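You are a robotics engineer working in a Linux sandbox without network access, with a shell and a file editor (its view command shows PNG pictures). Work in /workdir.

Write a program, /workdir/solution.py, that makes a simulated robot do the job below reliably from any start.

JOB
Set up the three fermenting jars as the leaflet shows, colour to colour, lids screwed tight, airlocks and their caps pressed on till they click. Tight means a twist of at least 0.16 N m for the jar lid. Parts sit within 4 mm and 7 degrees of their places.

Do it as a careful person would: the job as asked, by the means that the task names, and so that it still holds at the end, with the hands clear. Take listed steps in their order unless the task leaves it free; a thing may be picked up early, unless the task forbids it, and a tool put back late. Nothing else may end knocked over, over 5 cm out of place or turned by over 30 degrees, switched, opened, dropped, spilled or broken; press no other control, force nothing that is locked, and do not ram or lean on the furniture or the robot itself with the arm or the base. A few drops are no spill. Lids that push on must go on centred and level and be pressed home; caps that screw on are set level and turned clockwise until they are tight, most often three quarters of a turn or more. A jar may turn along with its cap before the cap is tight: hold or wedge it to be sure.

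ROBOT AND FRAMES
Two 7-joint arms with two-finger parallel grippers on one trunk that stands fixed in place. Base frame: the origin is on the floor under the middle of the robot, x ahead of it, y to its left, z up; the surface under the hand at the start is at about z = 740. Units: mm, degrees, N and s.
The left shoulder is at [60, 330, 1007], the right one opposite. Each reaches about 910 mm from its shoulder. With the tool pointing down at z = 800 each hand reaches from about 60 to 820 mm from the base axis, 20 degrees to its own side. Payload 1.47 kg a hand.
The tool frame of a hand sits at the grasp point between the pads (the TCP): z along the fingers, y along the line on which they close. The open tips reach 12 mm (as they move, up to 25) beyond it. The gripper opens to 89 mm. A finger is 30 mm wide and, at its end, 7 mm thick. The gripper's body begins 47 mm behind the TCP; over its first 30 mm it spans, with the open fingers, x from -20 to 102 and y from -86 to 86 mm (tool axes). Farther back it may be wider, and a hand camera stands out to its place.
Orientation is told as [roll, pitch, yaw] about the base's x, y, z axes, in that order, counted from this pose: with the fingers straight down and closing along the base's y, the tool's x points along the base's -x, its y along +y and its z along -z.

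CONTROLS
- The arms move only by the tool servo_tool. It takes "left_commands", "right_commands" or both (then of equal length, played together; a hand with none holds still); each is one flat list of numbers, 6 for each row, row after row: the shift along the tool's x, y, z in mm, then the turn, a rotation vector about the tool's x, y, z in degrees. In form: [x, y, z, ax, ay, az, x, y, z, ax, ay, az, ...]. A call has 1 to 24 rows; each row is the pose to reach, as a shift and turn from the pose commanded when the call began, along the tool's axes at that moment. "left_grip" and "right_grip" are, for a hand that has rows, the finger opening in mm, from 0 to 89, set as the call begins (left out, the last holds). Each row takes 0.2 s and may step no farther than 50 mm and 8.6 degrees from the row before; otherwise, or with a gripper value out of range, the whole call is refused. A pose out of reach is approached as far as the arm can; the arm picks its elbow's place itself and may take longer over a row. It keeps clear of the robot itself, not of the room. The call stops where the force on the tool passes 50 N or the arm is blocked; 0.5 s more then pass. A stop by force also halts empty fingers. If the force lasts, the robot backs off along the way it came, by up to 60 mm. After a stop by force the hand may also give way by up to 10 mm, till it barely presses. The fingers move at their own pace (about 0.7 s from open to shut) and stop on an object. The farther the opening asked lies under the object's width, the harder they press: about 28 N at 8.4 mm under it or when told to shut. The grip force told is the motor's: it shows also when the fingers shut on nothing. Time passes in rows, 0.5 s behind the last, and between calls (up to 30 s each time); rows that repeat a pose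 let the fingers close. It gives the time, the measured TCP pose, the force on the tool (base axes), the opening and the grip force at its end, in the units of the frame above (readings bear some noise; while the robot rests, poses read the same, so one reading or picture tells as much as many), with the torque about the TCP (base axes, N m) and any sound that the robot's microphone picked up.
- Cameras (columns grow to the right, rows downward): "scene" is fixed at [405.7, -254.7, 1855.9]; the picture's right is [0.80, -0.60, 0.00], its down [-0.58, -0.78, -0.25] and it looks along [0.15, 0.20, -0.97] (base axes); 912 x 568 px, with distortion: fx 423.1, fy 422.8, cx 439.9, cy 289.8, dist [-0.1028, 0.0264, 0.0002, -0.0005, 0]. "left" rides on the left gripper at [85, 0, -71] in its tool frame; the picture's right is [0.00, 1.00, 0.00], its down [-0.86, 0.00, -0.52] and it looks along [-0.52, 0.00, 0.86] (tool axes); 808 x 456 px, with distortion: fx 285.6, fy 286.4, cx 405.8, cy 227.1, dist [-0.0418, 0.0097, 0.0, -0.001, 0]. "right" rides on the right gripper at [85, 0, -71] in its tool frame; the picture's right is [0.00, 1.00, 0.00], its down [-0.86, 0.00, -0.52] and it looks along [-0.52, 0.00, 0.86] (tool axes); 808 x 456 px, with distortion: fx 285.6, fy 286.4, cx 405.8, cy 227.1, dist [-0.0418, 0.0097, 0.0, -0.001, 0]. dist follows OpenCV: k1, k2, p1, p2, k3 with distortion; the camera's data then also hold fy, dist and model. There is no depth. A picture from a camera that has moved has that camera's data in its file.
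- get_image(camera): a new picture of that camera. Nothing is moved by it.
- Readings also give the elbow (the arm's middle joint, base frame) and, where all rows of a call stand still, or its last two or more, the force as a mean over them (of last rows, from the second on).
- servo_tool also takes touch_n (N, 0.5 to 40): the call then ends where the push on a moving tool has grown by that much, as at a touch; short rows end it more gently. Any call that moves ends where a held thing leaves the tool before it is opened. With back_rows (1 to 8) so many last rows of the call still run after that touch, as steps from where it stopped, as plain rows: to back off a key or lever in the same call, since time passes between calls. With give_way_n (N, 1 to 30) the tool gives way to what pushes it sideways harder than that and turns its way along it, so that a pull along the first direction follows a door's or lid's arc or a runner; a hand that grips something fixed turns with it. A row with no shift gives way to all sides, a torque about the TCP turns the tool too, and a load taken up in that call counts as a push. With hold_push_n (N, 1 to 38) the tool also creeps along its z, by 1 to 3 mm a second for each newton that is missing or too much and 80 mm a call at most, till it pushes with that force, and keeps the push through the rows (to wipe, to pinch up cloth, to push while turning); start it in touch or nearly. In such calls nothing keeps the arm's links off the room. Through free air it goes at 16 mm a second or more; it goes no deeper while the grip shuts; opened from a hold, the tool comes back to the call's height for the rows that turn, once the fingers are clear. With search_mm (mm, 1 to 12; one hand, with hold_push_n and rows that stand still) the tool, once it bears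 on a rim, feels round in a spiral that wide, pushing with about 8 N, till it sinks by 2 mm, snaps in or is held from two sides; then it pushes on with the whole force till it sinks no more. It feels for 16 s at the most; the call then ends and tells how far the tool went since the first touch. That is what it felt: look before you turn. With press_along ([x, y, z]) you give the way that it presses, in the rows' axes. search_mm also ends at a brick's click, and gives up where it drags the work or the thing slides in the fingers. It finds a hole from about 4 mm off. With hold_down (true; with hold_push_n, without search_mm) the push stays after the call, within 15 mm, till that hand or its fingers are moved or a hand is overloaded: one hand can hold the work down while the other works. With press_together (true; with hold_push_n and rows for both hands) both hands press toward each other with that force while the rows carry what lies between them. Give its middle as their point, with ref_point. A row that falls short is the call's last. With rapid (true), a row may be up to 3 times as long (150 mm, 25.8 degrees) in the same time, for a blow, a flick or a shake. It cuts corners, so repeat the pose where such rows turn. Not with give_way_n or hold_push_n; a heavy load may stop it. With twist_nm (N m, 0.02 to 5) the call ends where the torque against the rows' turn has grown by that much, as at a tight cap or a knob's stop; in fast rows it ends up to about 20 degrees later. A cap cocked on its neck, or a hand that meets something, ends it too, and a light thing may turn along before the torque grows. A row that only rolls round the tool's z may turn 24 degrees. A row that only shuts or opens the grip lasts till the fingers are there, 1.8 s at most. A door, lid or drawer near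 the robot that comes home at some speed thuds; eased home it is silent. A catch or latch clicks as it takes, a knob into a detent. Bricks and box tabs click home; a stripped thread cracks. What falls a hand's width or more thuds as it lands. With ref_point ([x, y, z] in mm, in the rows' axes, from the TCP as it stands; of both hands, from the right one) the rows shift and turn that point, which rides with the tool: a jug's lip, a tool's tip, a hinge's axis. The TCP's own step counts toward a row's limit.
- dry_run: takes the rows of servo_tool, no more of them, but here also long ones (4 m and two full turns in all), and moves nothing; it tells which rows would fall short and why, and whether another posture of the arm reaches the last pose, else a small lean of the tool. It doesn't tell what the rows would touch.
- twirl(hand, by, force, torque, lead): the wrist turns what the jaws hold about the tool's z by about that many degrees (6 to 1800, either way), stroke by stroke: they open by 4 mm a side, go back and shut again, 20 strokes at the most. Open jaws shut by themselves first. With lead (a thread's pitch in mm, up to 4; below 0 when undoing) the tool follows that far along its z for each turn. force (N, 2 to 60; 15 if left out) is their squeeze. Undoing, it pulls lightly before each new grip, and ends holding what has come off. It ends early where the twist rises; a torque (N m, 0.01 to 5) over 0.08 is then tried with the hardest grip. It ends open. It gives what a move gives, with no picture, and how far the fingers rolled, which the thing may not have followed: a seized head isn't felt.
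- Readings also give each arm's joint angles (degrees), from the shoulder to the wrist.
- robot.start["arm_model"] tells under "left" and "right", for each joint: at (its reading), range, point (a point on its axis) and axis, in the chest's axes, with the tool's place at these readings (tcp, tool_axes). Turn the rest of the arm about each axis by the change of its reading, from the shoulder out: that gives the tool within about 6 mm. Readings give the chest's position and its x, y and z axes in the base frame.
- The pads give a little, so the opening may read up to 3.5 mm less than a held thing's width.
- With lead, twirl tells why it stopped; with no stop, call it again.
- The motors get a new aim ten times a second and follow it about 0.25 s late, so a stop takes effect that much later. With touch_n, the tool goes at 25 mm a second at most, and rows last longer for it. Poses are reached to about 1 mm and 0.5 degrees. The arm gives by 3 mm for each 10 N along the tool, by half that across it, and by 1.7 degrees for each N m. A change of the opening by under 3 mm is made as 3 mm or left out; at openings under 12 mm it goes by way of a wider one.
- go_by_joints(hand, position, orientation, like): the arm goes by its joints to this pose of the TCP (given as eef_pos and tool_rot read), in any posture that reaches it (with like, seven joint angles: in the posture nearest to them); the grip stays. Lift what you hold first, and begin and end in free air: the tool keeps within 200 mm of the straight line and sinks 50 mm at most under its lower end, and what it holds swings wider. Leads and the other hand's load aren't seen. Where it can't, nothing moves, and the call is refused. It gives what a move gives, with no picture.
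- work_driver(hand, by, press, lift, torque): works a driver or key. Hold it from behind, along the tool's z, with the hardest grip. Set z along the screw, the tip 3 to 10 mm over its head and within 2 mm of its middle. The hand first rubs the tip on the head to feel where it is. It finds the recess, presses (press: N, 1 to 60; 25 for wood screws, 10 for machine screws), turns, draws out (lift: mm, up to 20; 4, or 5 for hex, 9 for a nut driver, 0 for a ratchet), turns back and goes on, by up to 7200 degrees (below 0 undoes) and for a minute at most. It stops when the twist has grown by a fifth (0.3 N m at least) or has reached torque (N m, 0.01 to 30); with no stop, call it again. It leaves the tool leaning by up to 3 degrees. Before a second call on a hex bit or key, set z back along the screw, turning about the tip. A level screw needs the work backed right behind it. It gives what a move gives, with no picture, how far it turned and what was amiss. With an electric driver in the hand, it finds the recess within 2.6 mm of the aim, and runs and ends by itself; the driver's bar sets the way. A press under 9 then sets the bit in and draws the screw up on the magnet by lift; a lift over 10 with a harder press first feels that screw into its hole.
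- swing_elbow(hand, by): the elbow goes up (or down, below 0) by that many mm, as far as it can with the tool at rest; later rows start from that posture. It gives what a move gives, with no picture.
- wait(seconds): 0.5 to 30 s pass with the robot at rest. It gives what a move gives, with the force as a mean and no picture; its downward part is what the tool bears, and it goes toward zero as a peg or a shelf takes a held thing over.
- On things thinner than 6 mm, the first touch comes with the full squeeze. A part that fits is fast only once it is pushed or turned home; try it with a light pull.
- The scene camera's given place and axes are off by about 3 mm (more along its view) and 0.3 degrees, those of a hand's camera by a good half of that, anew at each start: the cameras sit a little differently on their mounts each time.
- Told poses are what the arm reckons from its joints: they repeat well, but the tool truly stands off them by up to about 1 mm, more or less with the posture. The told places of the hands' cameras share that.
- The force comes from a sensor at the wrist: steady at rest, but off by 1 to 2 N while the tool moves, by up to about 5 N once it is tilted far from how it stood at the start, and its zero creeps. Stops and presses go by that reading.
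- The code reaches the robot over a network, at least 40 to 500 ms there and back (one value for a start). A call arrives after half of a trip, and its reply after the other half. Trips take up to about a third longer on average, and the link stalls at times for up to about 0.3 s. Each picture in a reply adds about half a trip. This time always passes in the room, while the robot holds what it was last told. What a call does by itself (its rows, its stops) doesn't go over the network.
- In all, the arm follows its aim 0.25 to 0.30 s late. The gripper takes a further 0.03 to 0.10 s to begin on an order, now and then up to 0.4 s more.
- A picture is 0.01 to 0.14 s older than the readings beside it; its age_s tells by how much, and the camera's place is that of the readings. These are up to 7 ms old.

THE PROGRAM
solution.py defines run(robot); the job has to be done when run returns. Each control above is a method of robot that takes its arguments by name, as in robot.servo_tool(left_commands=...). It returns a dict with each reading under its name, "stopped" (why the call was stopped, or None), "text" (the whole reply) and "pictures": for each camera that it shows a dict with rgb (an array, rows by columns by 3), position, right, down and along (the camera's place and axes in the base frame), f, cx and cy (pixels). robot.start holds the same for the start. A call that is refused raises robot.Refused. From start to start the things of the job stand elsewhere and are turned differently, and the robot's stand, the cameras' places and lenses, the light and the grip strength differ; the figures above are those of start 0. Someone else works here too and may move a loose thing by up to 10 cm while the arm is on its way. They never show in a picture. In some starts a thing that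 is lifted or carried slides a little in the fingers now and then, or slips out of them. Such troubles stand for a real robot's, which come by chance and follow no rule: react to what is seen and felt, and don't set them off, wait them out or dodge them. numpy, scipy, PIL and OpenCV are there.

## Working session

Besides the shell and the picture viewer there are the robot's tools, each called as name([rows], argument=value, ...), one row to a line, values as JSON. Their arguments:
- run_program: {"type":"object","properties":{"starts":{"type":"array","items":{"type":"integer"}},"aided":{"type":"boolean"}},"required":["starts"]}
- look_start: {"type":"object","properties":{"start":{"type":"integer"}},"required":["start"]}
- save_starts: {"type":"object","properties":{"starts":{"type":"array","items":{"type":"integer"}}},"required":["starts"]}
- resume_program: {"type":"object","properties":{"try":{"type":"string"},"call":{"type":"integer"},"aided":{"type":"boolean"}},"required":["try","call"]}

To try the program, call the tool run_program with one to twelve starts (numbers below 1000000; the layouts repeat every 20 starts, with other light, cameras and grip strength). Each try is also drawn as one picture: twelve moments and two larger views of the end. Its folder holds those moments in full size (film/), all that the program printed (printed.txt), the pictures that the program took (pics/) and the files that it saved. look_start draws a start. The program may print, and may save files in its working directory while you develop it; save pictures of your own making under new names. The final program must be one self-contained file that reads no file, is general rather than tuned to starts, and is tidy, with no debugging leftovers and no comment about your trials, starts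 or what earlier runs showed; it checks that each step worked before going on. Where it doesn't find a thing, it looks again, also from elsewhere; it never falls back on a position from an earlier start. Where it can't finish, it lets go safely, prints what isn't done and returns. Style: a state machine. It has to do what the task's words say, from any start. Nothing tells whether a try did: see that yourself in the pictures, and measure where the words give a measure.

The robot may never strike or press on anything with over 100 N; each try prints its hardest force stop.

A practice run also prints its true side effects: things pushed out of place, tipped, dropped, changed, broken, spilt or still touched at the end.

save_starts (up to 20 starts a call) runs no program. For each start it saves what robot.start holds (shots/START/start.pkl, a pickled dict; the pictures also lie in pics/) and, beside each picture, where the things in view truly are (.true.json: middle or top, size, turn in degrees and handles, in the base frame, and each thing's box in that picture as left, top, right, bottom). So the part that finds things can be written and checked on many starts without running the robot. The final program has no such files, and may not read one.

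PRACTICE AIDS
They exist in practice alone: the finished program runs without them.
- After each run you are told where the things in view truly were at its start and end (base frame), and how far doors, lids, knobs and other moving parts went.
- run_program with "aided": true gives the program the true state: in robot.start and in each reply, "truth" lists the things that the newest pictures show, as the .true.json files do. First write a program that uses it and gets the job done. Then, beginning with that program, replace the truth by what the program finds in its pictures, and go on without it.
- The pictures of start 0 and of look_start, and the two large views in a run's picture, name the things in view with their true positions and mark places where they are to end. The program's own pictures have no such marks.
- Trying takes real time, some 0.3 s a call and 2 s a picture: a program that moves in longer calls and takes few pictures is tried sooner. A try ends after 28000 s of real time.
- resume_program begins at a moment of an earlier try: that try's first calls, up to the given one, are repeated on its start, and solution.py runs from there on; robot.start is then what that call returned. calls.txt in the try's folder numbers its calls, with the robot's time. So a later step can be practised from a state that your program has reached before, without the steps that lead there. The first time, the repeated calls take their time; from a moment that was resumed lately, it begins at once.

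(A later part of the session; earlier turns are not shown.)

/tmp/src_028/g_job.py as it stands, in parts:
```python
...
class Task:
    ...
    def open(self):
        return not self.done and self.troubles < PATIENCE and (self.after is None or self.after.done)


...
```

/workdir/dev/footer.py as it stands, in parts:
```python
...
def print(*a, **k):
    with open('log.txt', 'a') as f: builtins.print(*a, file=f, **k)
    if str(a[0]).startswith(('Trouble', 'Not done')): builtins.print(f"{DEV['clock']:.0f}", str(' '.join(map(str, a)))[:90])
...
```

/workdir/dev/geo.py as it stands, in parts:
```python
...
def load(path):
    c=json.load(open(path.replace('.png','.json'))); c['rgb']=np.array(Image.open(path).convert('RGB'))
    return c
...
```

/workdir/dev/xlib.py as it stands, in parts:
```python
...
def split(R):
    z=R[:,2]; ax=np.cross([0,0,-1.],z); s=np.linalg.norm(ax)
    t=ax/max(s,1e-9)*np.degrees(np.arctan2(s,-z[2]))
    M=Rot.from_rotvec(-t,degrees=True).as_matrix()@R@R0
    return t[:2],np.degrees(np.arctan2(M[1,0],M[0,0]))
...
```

View /tmp/ends_028.png

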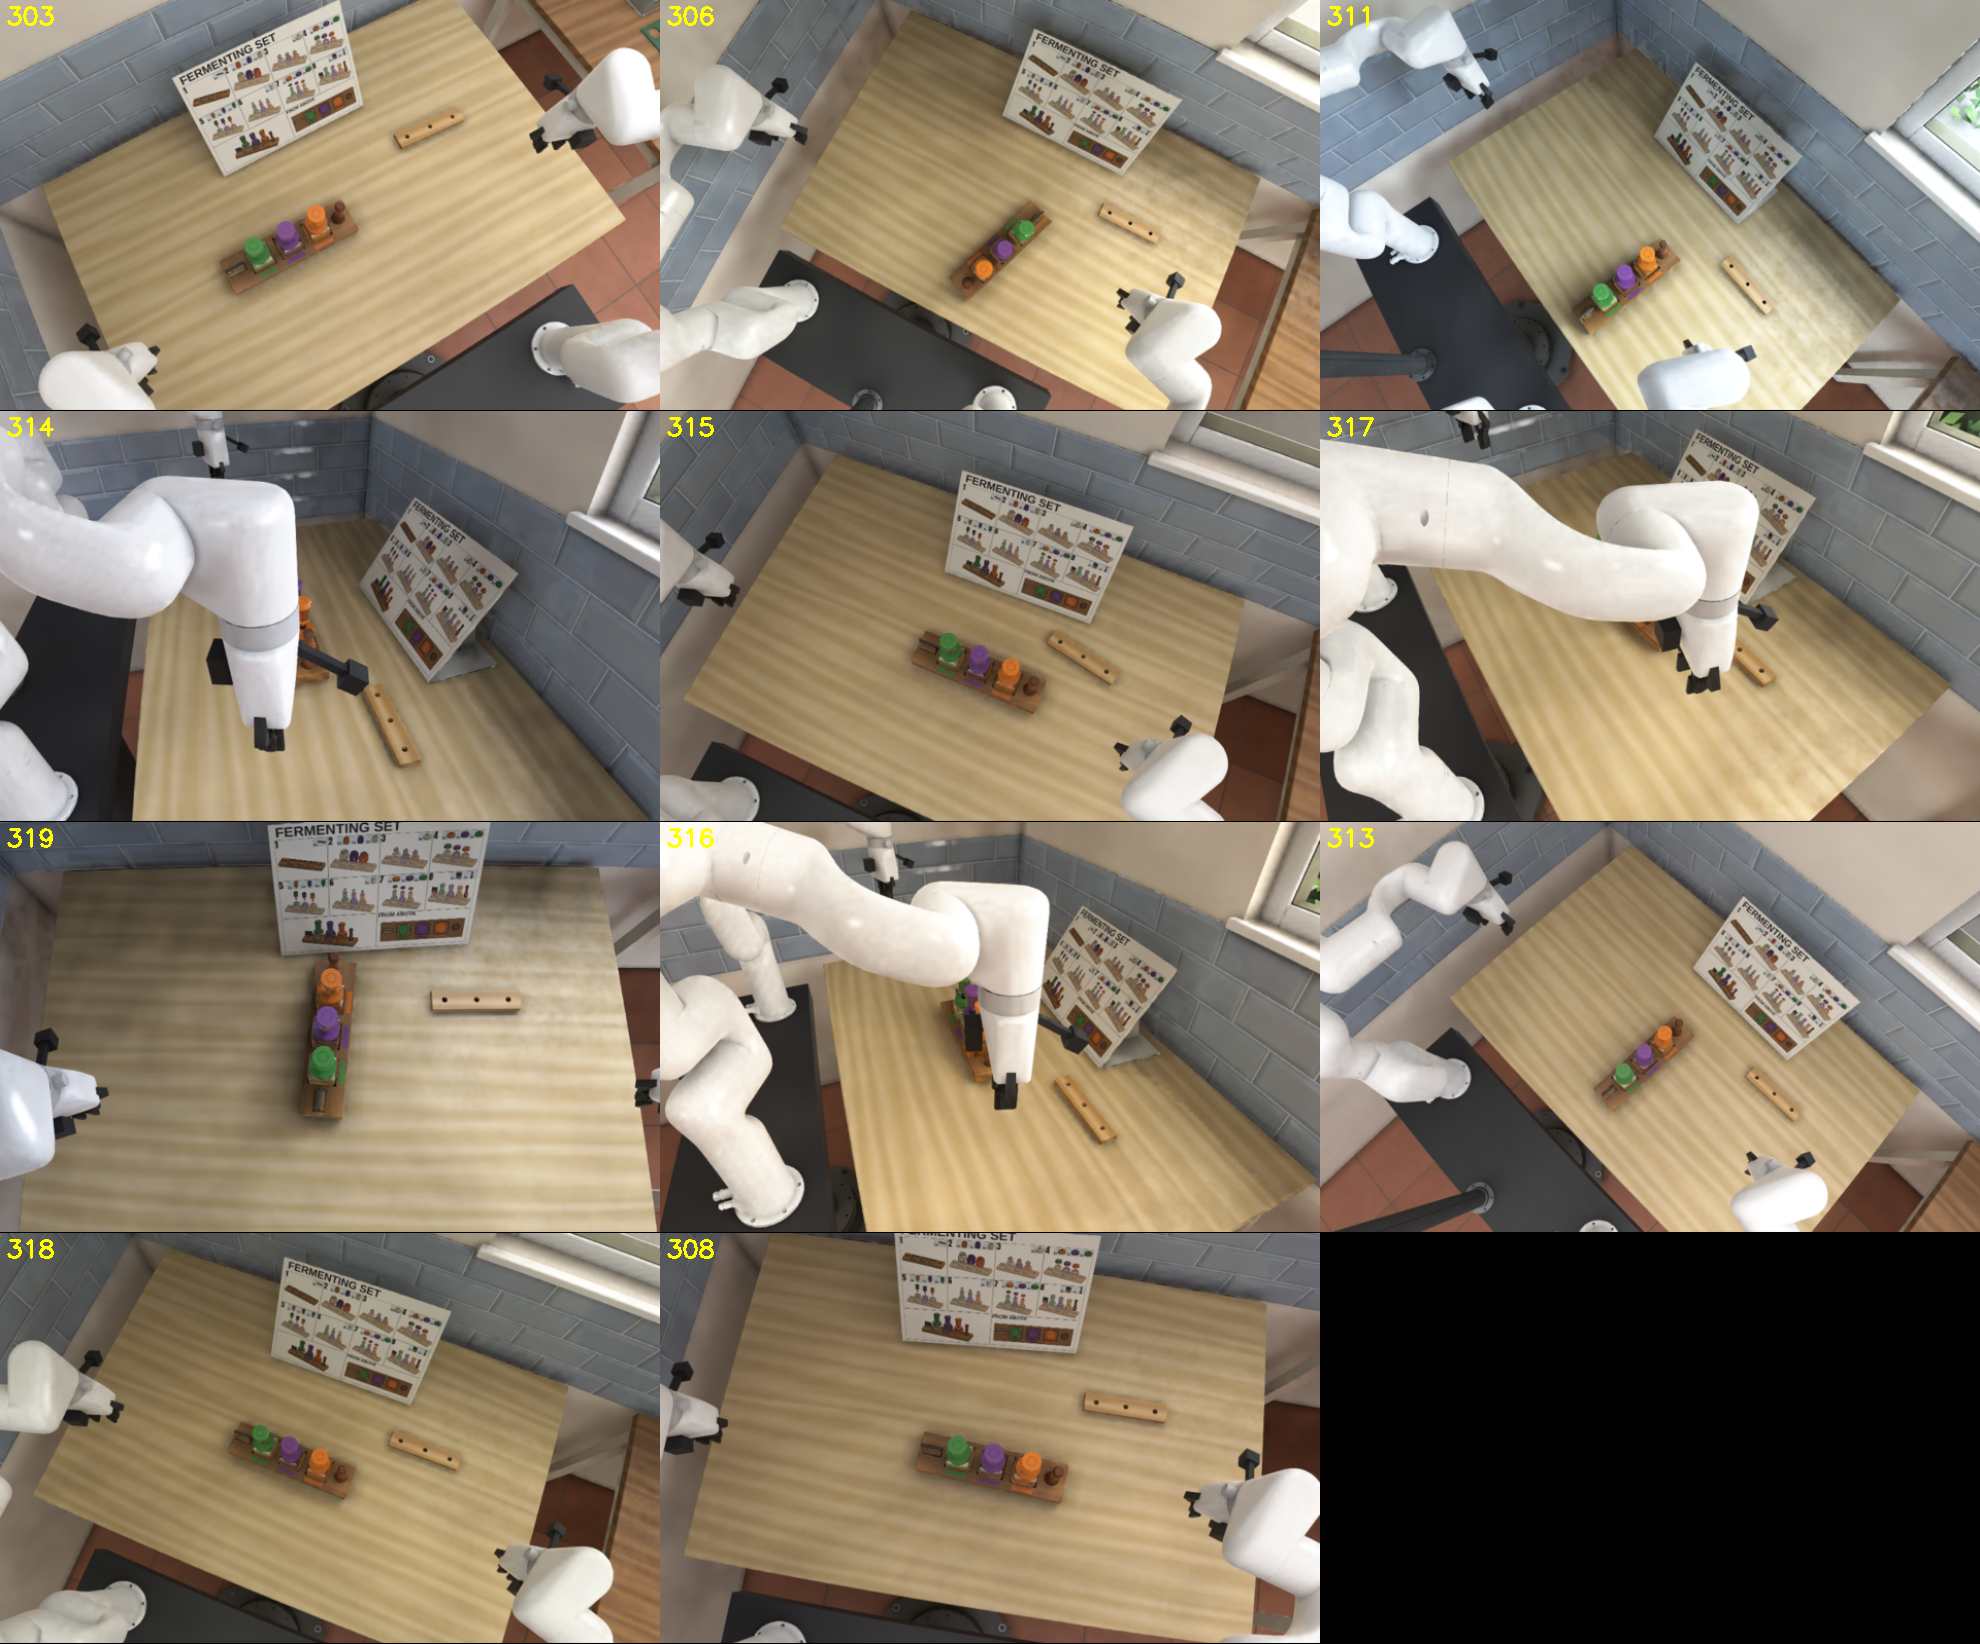

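```bash
cd /workdir; python3 - <<'E'
import glob,json,re,numpy as np
fs=sorted(glob.glob('runs/028_start302/pics/*.json'),key=lambda f:int(f.split('/')[-1].split('_')[0]))
t=[l.split()[1] for l in open('runs/028_start302/calls.txt') if 'get_image' in l]
fs=[f for f in fs if not f.split('/')[-1].startswith('000')]
print(len(fs),len(t))
for f,tt in zip(fs,t):
    if 590<float(tt)<1000: print(f.split('/')[-1][:-5],tt,np.round(json.load(open(f))['position']).astype(int).tolist(),end=' | ')
E
```

```text
325 325
248_right 598.6 [361, -221, 944] | 252_right 604.8 [401, -193, 944] | 259_right 619.7 [659, -241, 903] | 268_right 645.1 [803, -330, 911] | 275_right 660.2 [441, -90, 886] | 283_right 679.6 [407, -14, 944] | 290_right 696.4 [642, -327, 902] | 297_right 713.3 [546, -628, 922] | 306_right 731.6 [425, -554, 1031] | 308_right 736.6 [570, -532, 1031] | 310_right 741.8 [477, -416, 1030] | 312_right 748.6 [715, -73, 922] | 317_right 760.8 [663, -24, 1031] | 324_right 771.7 [663, -25, 1033] | 326_right 777.9 [558, -267, 922] | 331_right 789.9 [666, -112, 1030] | 337_right 800.8 [665, -113, 1033] | 341_right 810.9 [235, -526, 854] | 355_right 842.0 [375, -339, 1030] | 358_right 847.0 [483, -242, 1030] | 360_right 852.1 [344, -195, 1030] | 364_left 865.4 [661, 294, 1070] | 366_left 868.6 [604, 14, 1070] | 369_left 876.1 [583, 154, 1070] | 371_left 879.5 [661, 475, 1071] | 373_left 883.9 [517, 290, 1071] | 378_right 892.1 [663, -296, 1069] | 380_right 895.3 [602, -16, 1070] | 383_right 902.7 [583, -157, 1070] | 385_right 906.1 [662, -477, 1070] | 387_right 910.5 [518, -291, 1070] | 389_right 919.5 [589, -117, 1040] | 391_right 924.5 [664, 10, 1040] | 393_right 929.4 [517, 12, 1039] | 397_right 939.1 [549, -330, 1040] | 399_right 944.4 [665, -238, 1040] | 401_right 949.3 [529, -185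, 1040] | 403_right 961.8 [529, -151, 1033] | 406_right 971.0 [557, -298, 1034] | 408_right 976.0 [666, -200, 1034] | 410_right 981.1 [525, -155, 1034] | 411_right 981.9 [525, -155, 1034] | 417_right 994.0 [556, -298, 1030] | 419_right 999.2 [666, -200, 1030] | 
```

```bash
cd /workdir; python3 - <<'E'
import numpy as np,cv2
from PIL import Image
ims=[]
for n in (297,306,310,341,355,358):
    im=np.array(Image.open(f'runs/028_start302/pics/{n}_right.png').convert('RGB')); cv2.putText(im,str(n),(6,26),0,0.9,(255,255,0),2); ims.append(im)
Image.fromarray(np.vstack([np.hstack(ims[i:i+2]) for i in range(0,6,2)])).save('/tmp/s.png')
E
awk '$2>808 && $2<846' runs/028_start302/calls.txt | tr '\n' ';'
```

```text
295 810.6 s servo_tool;296 810.9 s get_image;297 812.9 s servo_tool;298 816.0 s servo_tool;299 817.7 s servo_tool;300 819.7 s swing_elbow;301 821.1 s servo_tool;302 823.4 s swing_elbow;303 828.7 s servo_tool;304 830.2 s swing_elbow;305 832.0 s servo_tool;306 833.6 s servo_tool;307 835.4 s servo_tool;308 837.4 s servo_tool;309 841.7 s servo_tool;310 842.0 s get_image;
```

View /tmp/s.png

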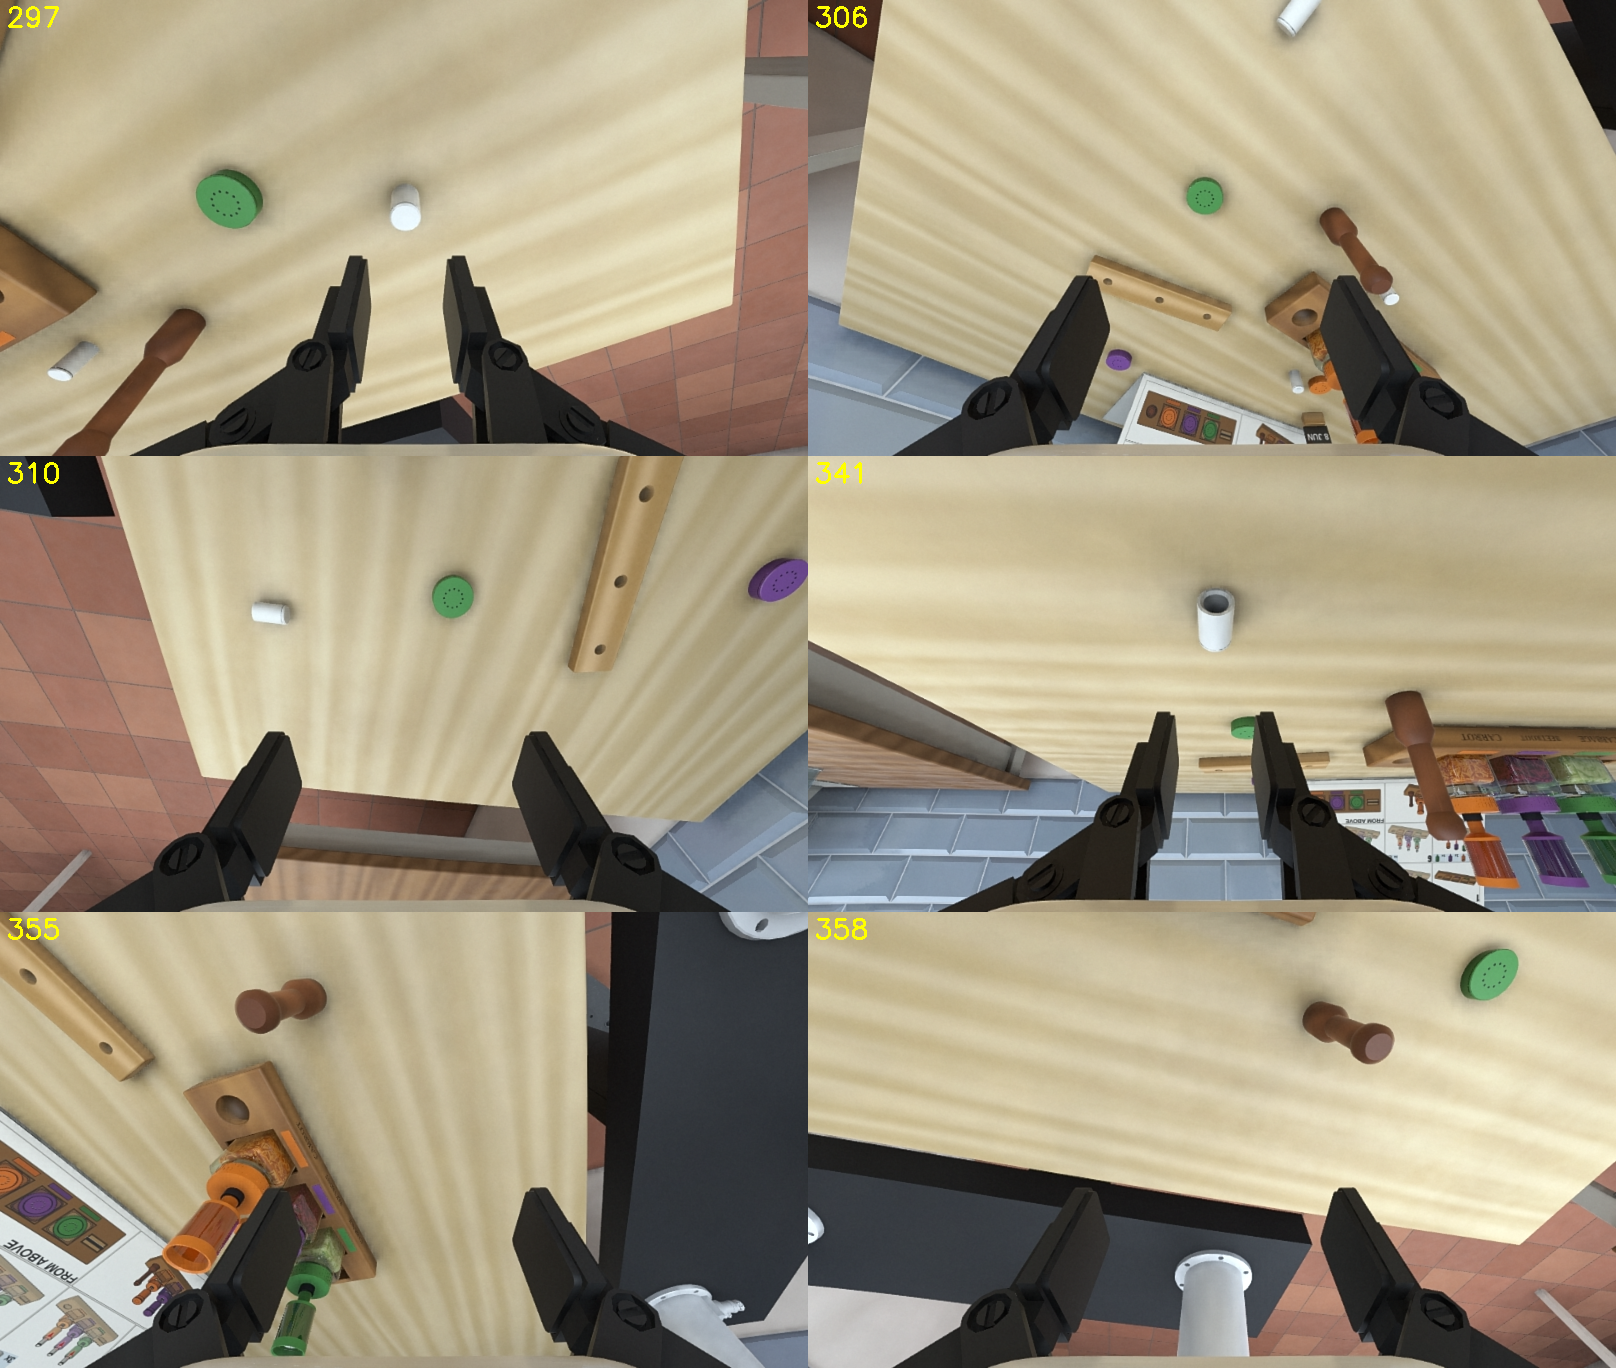

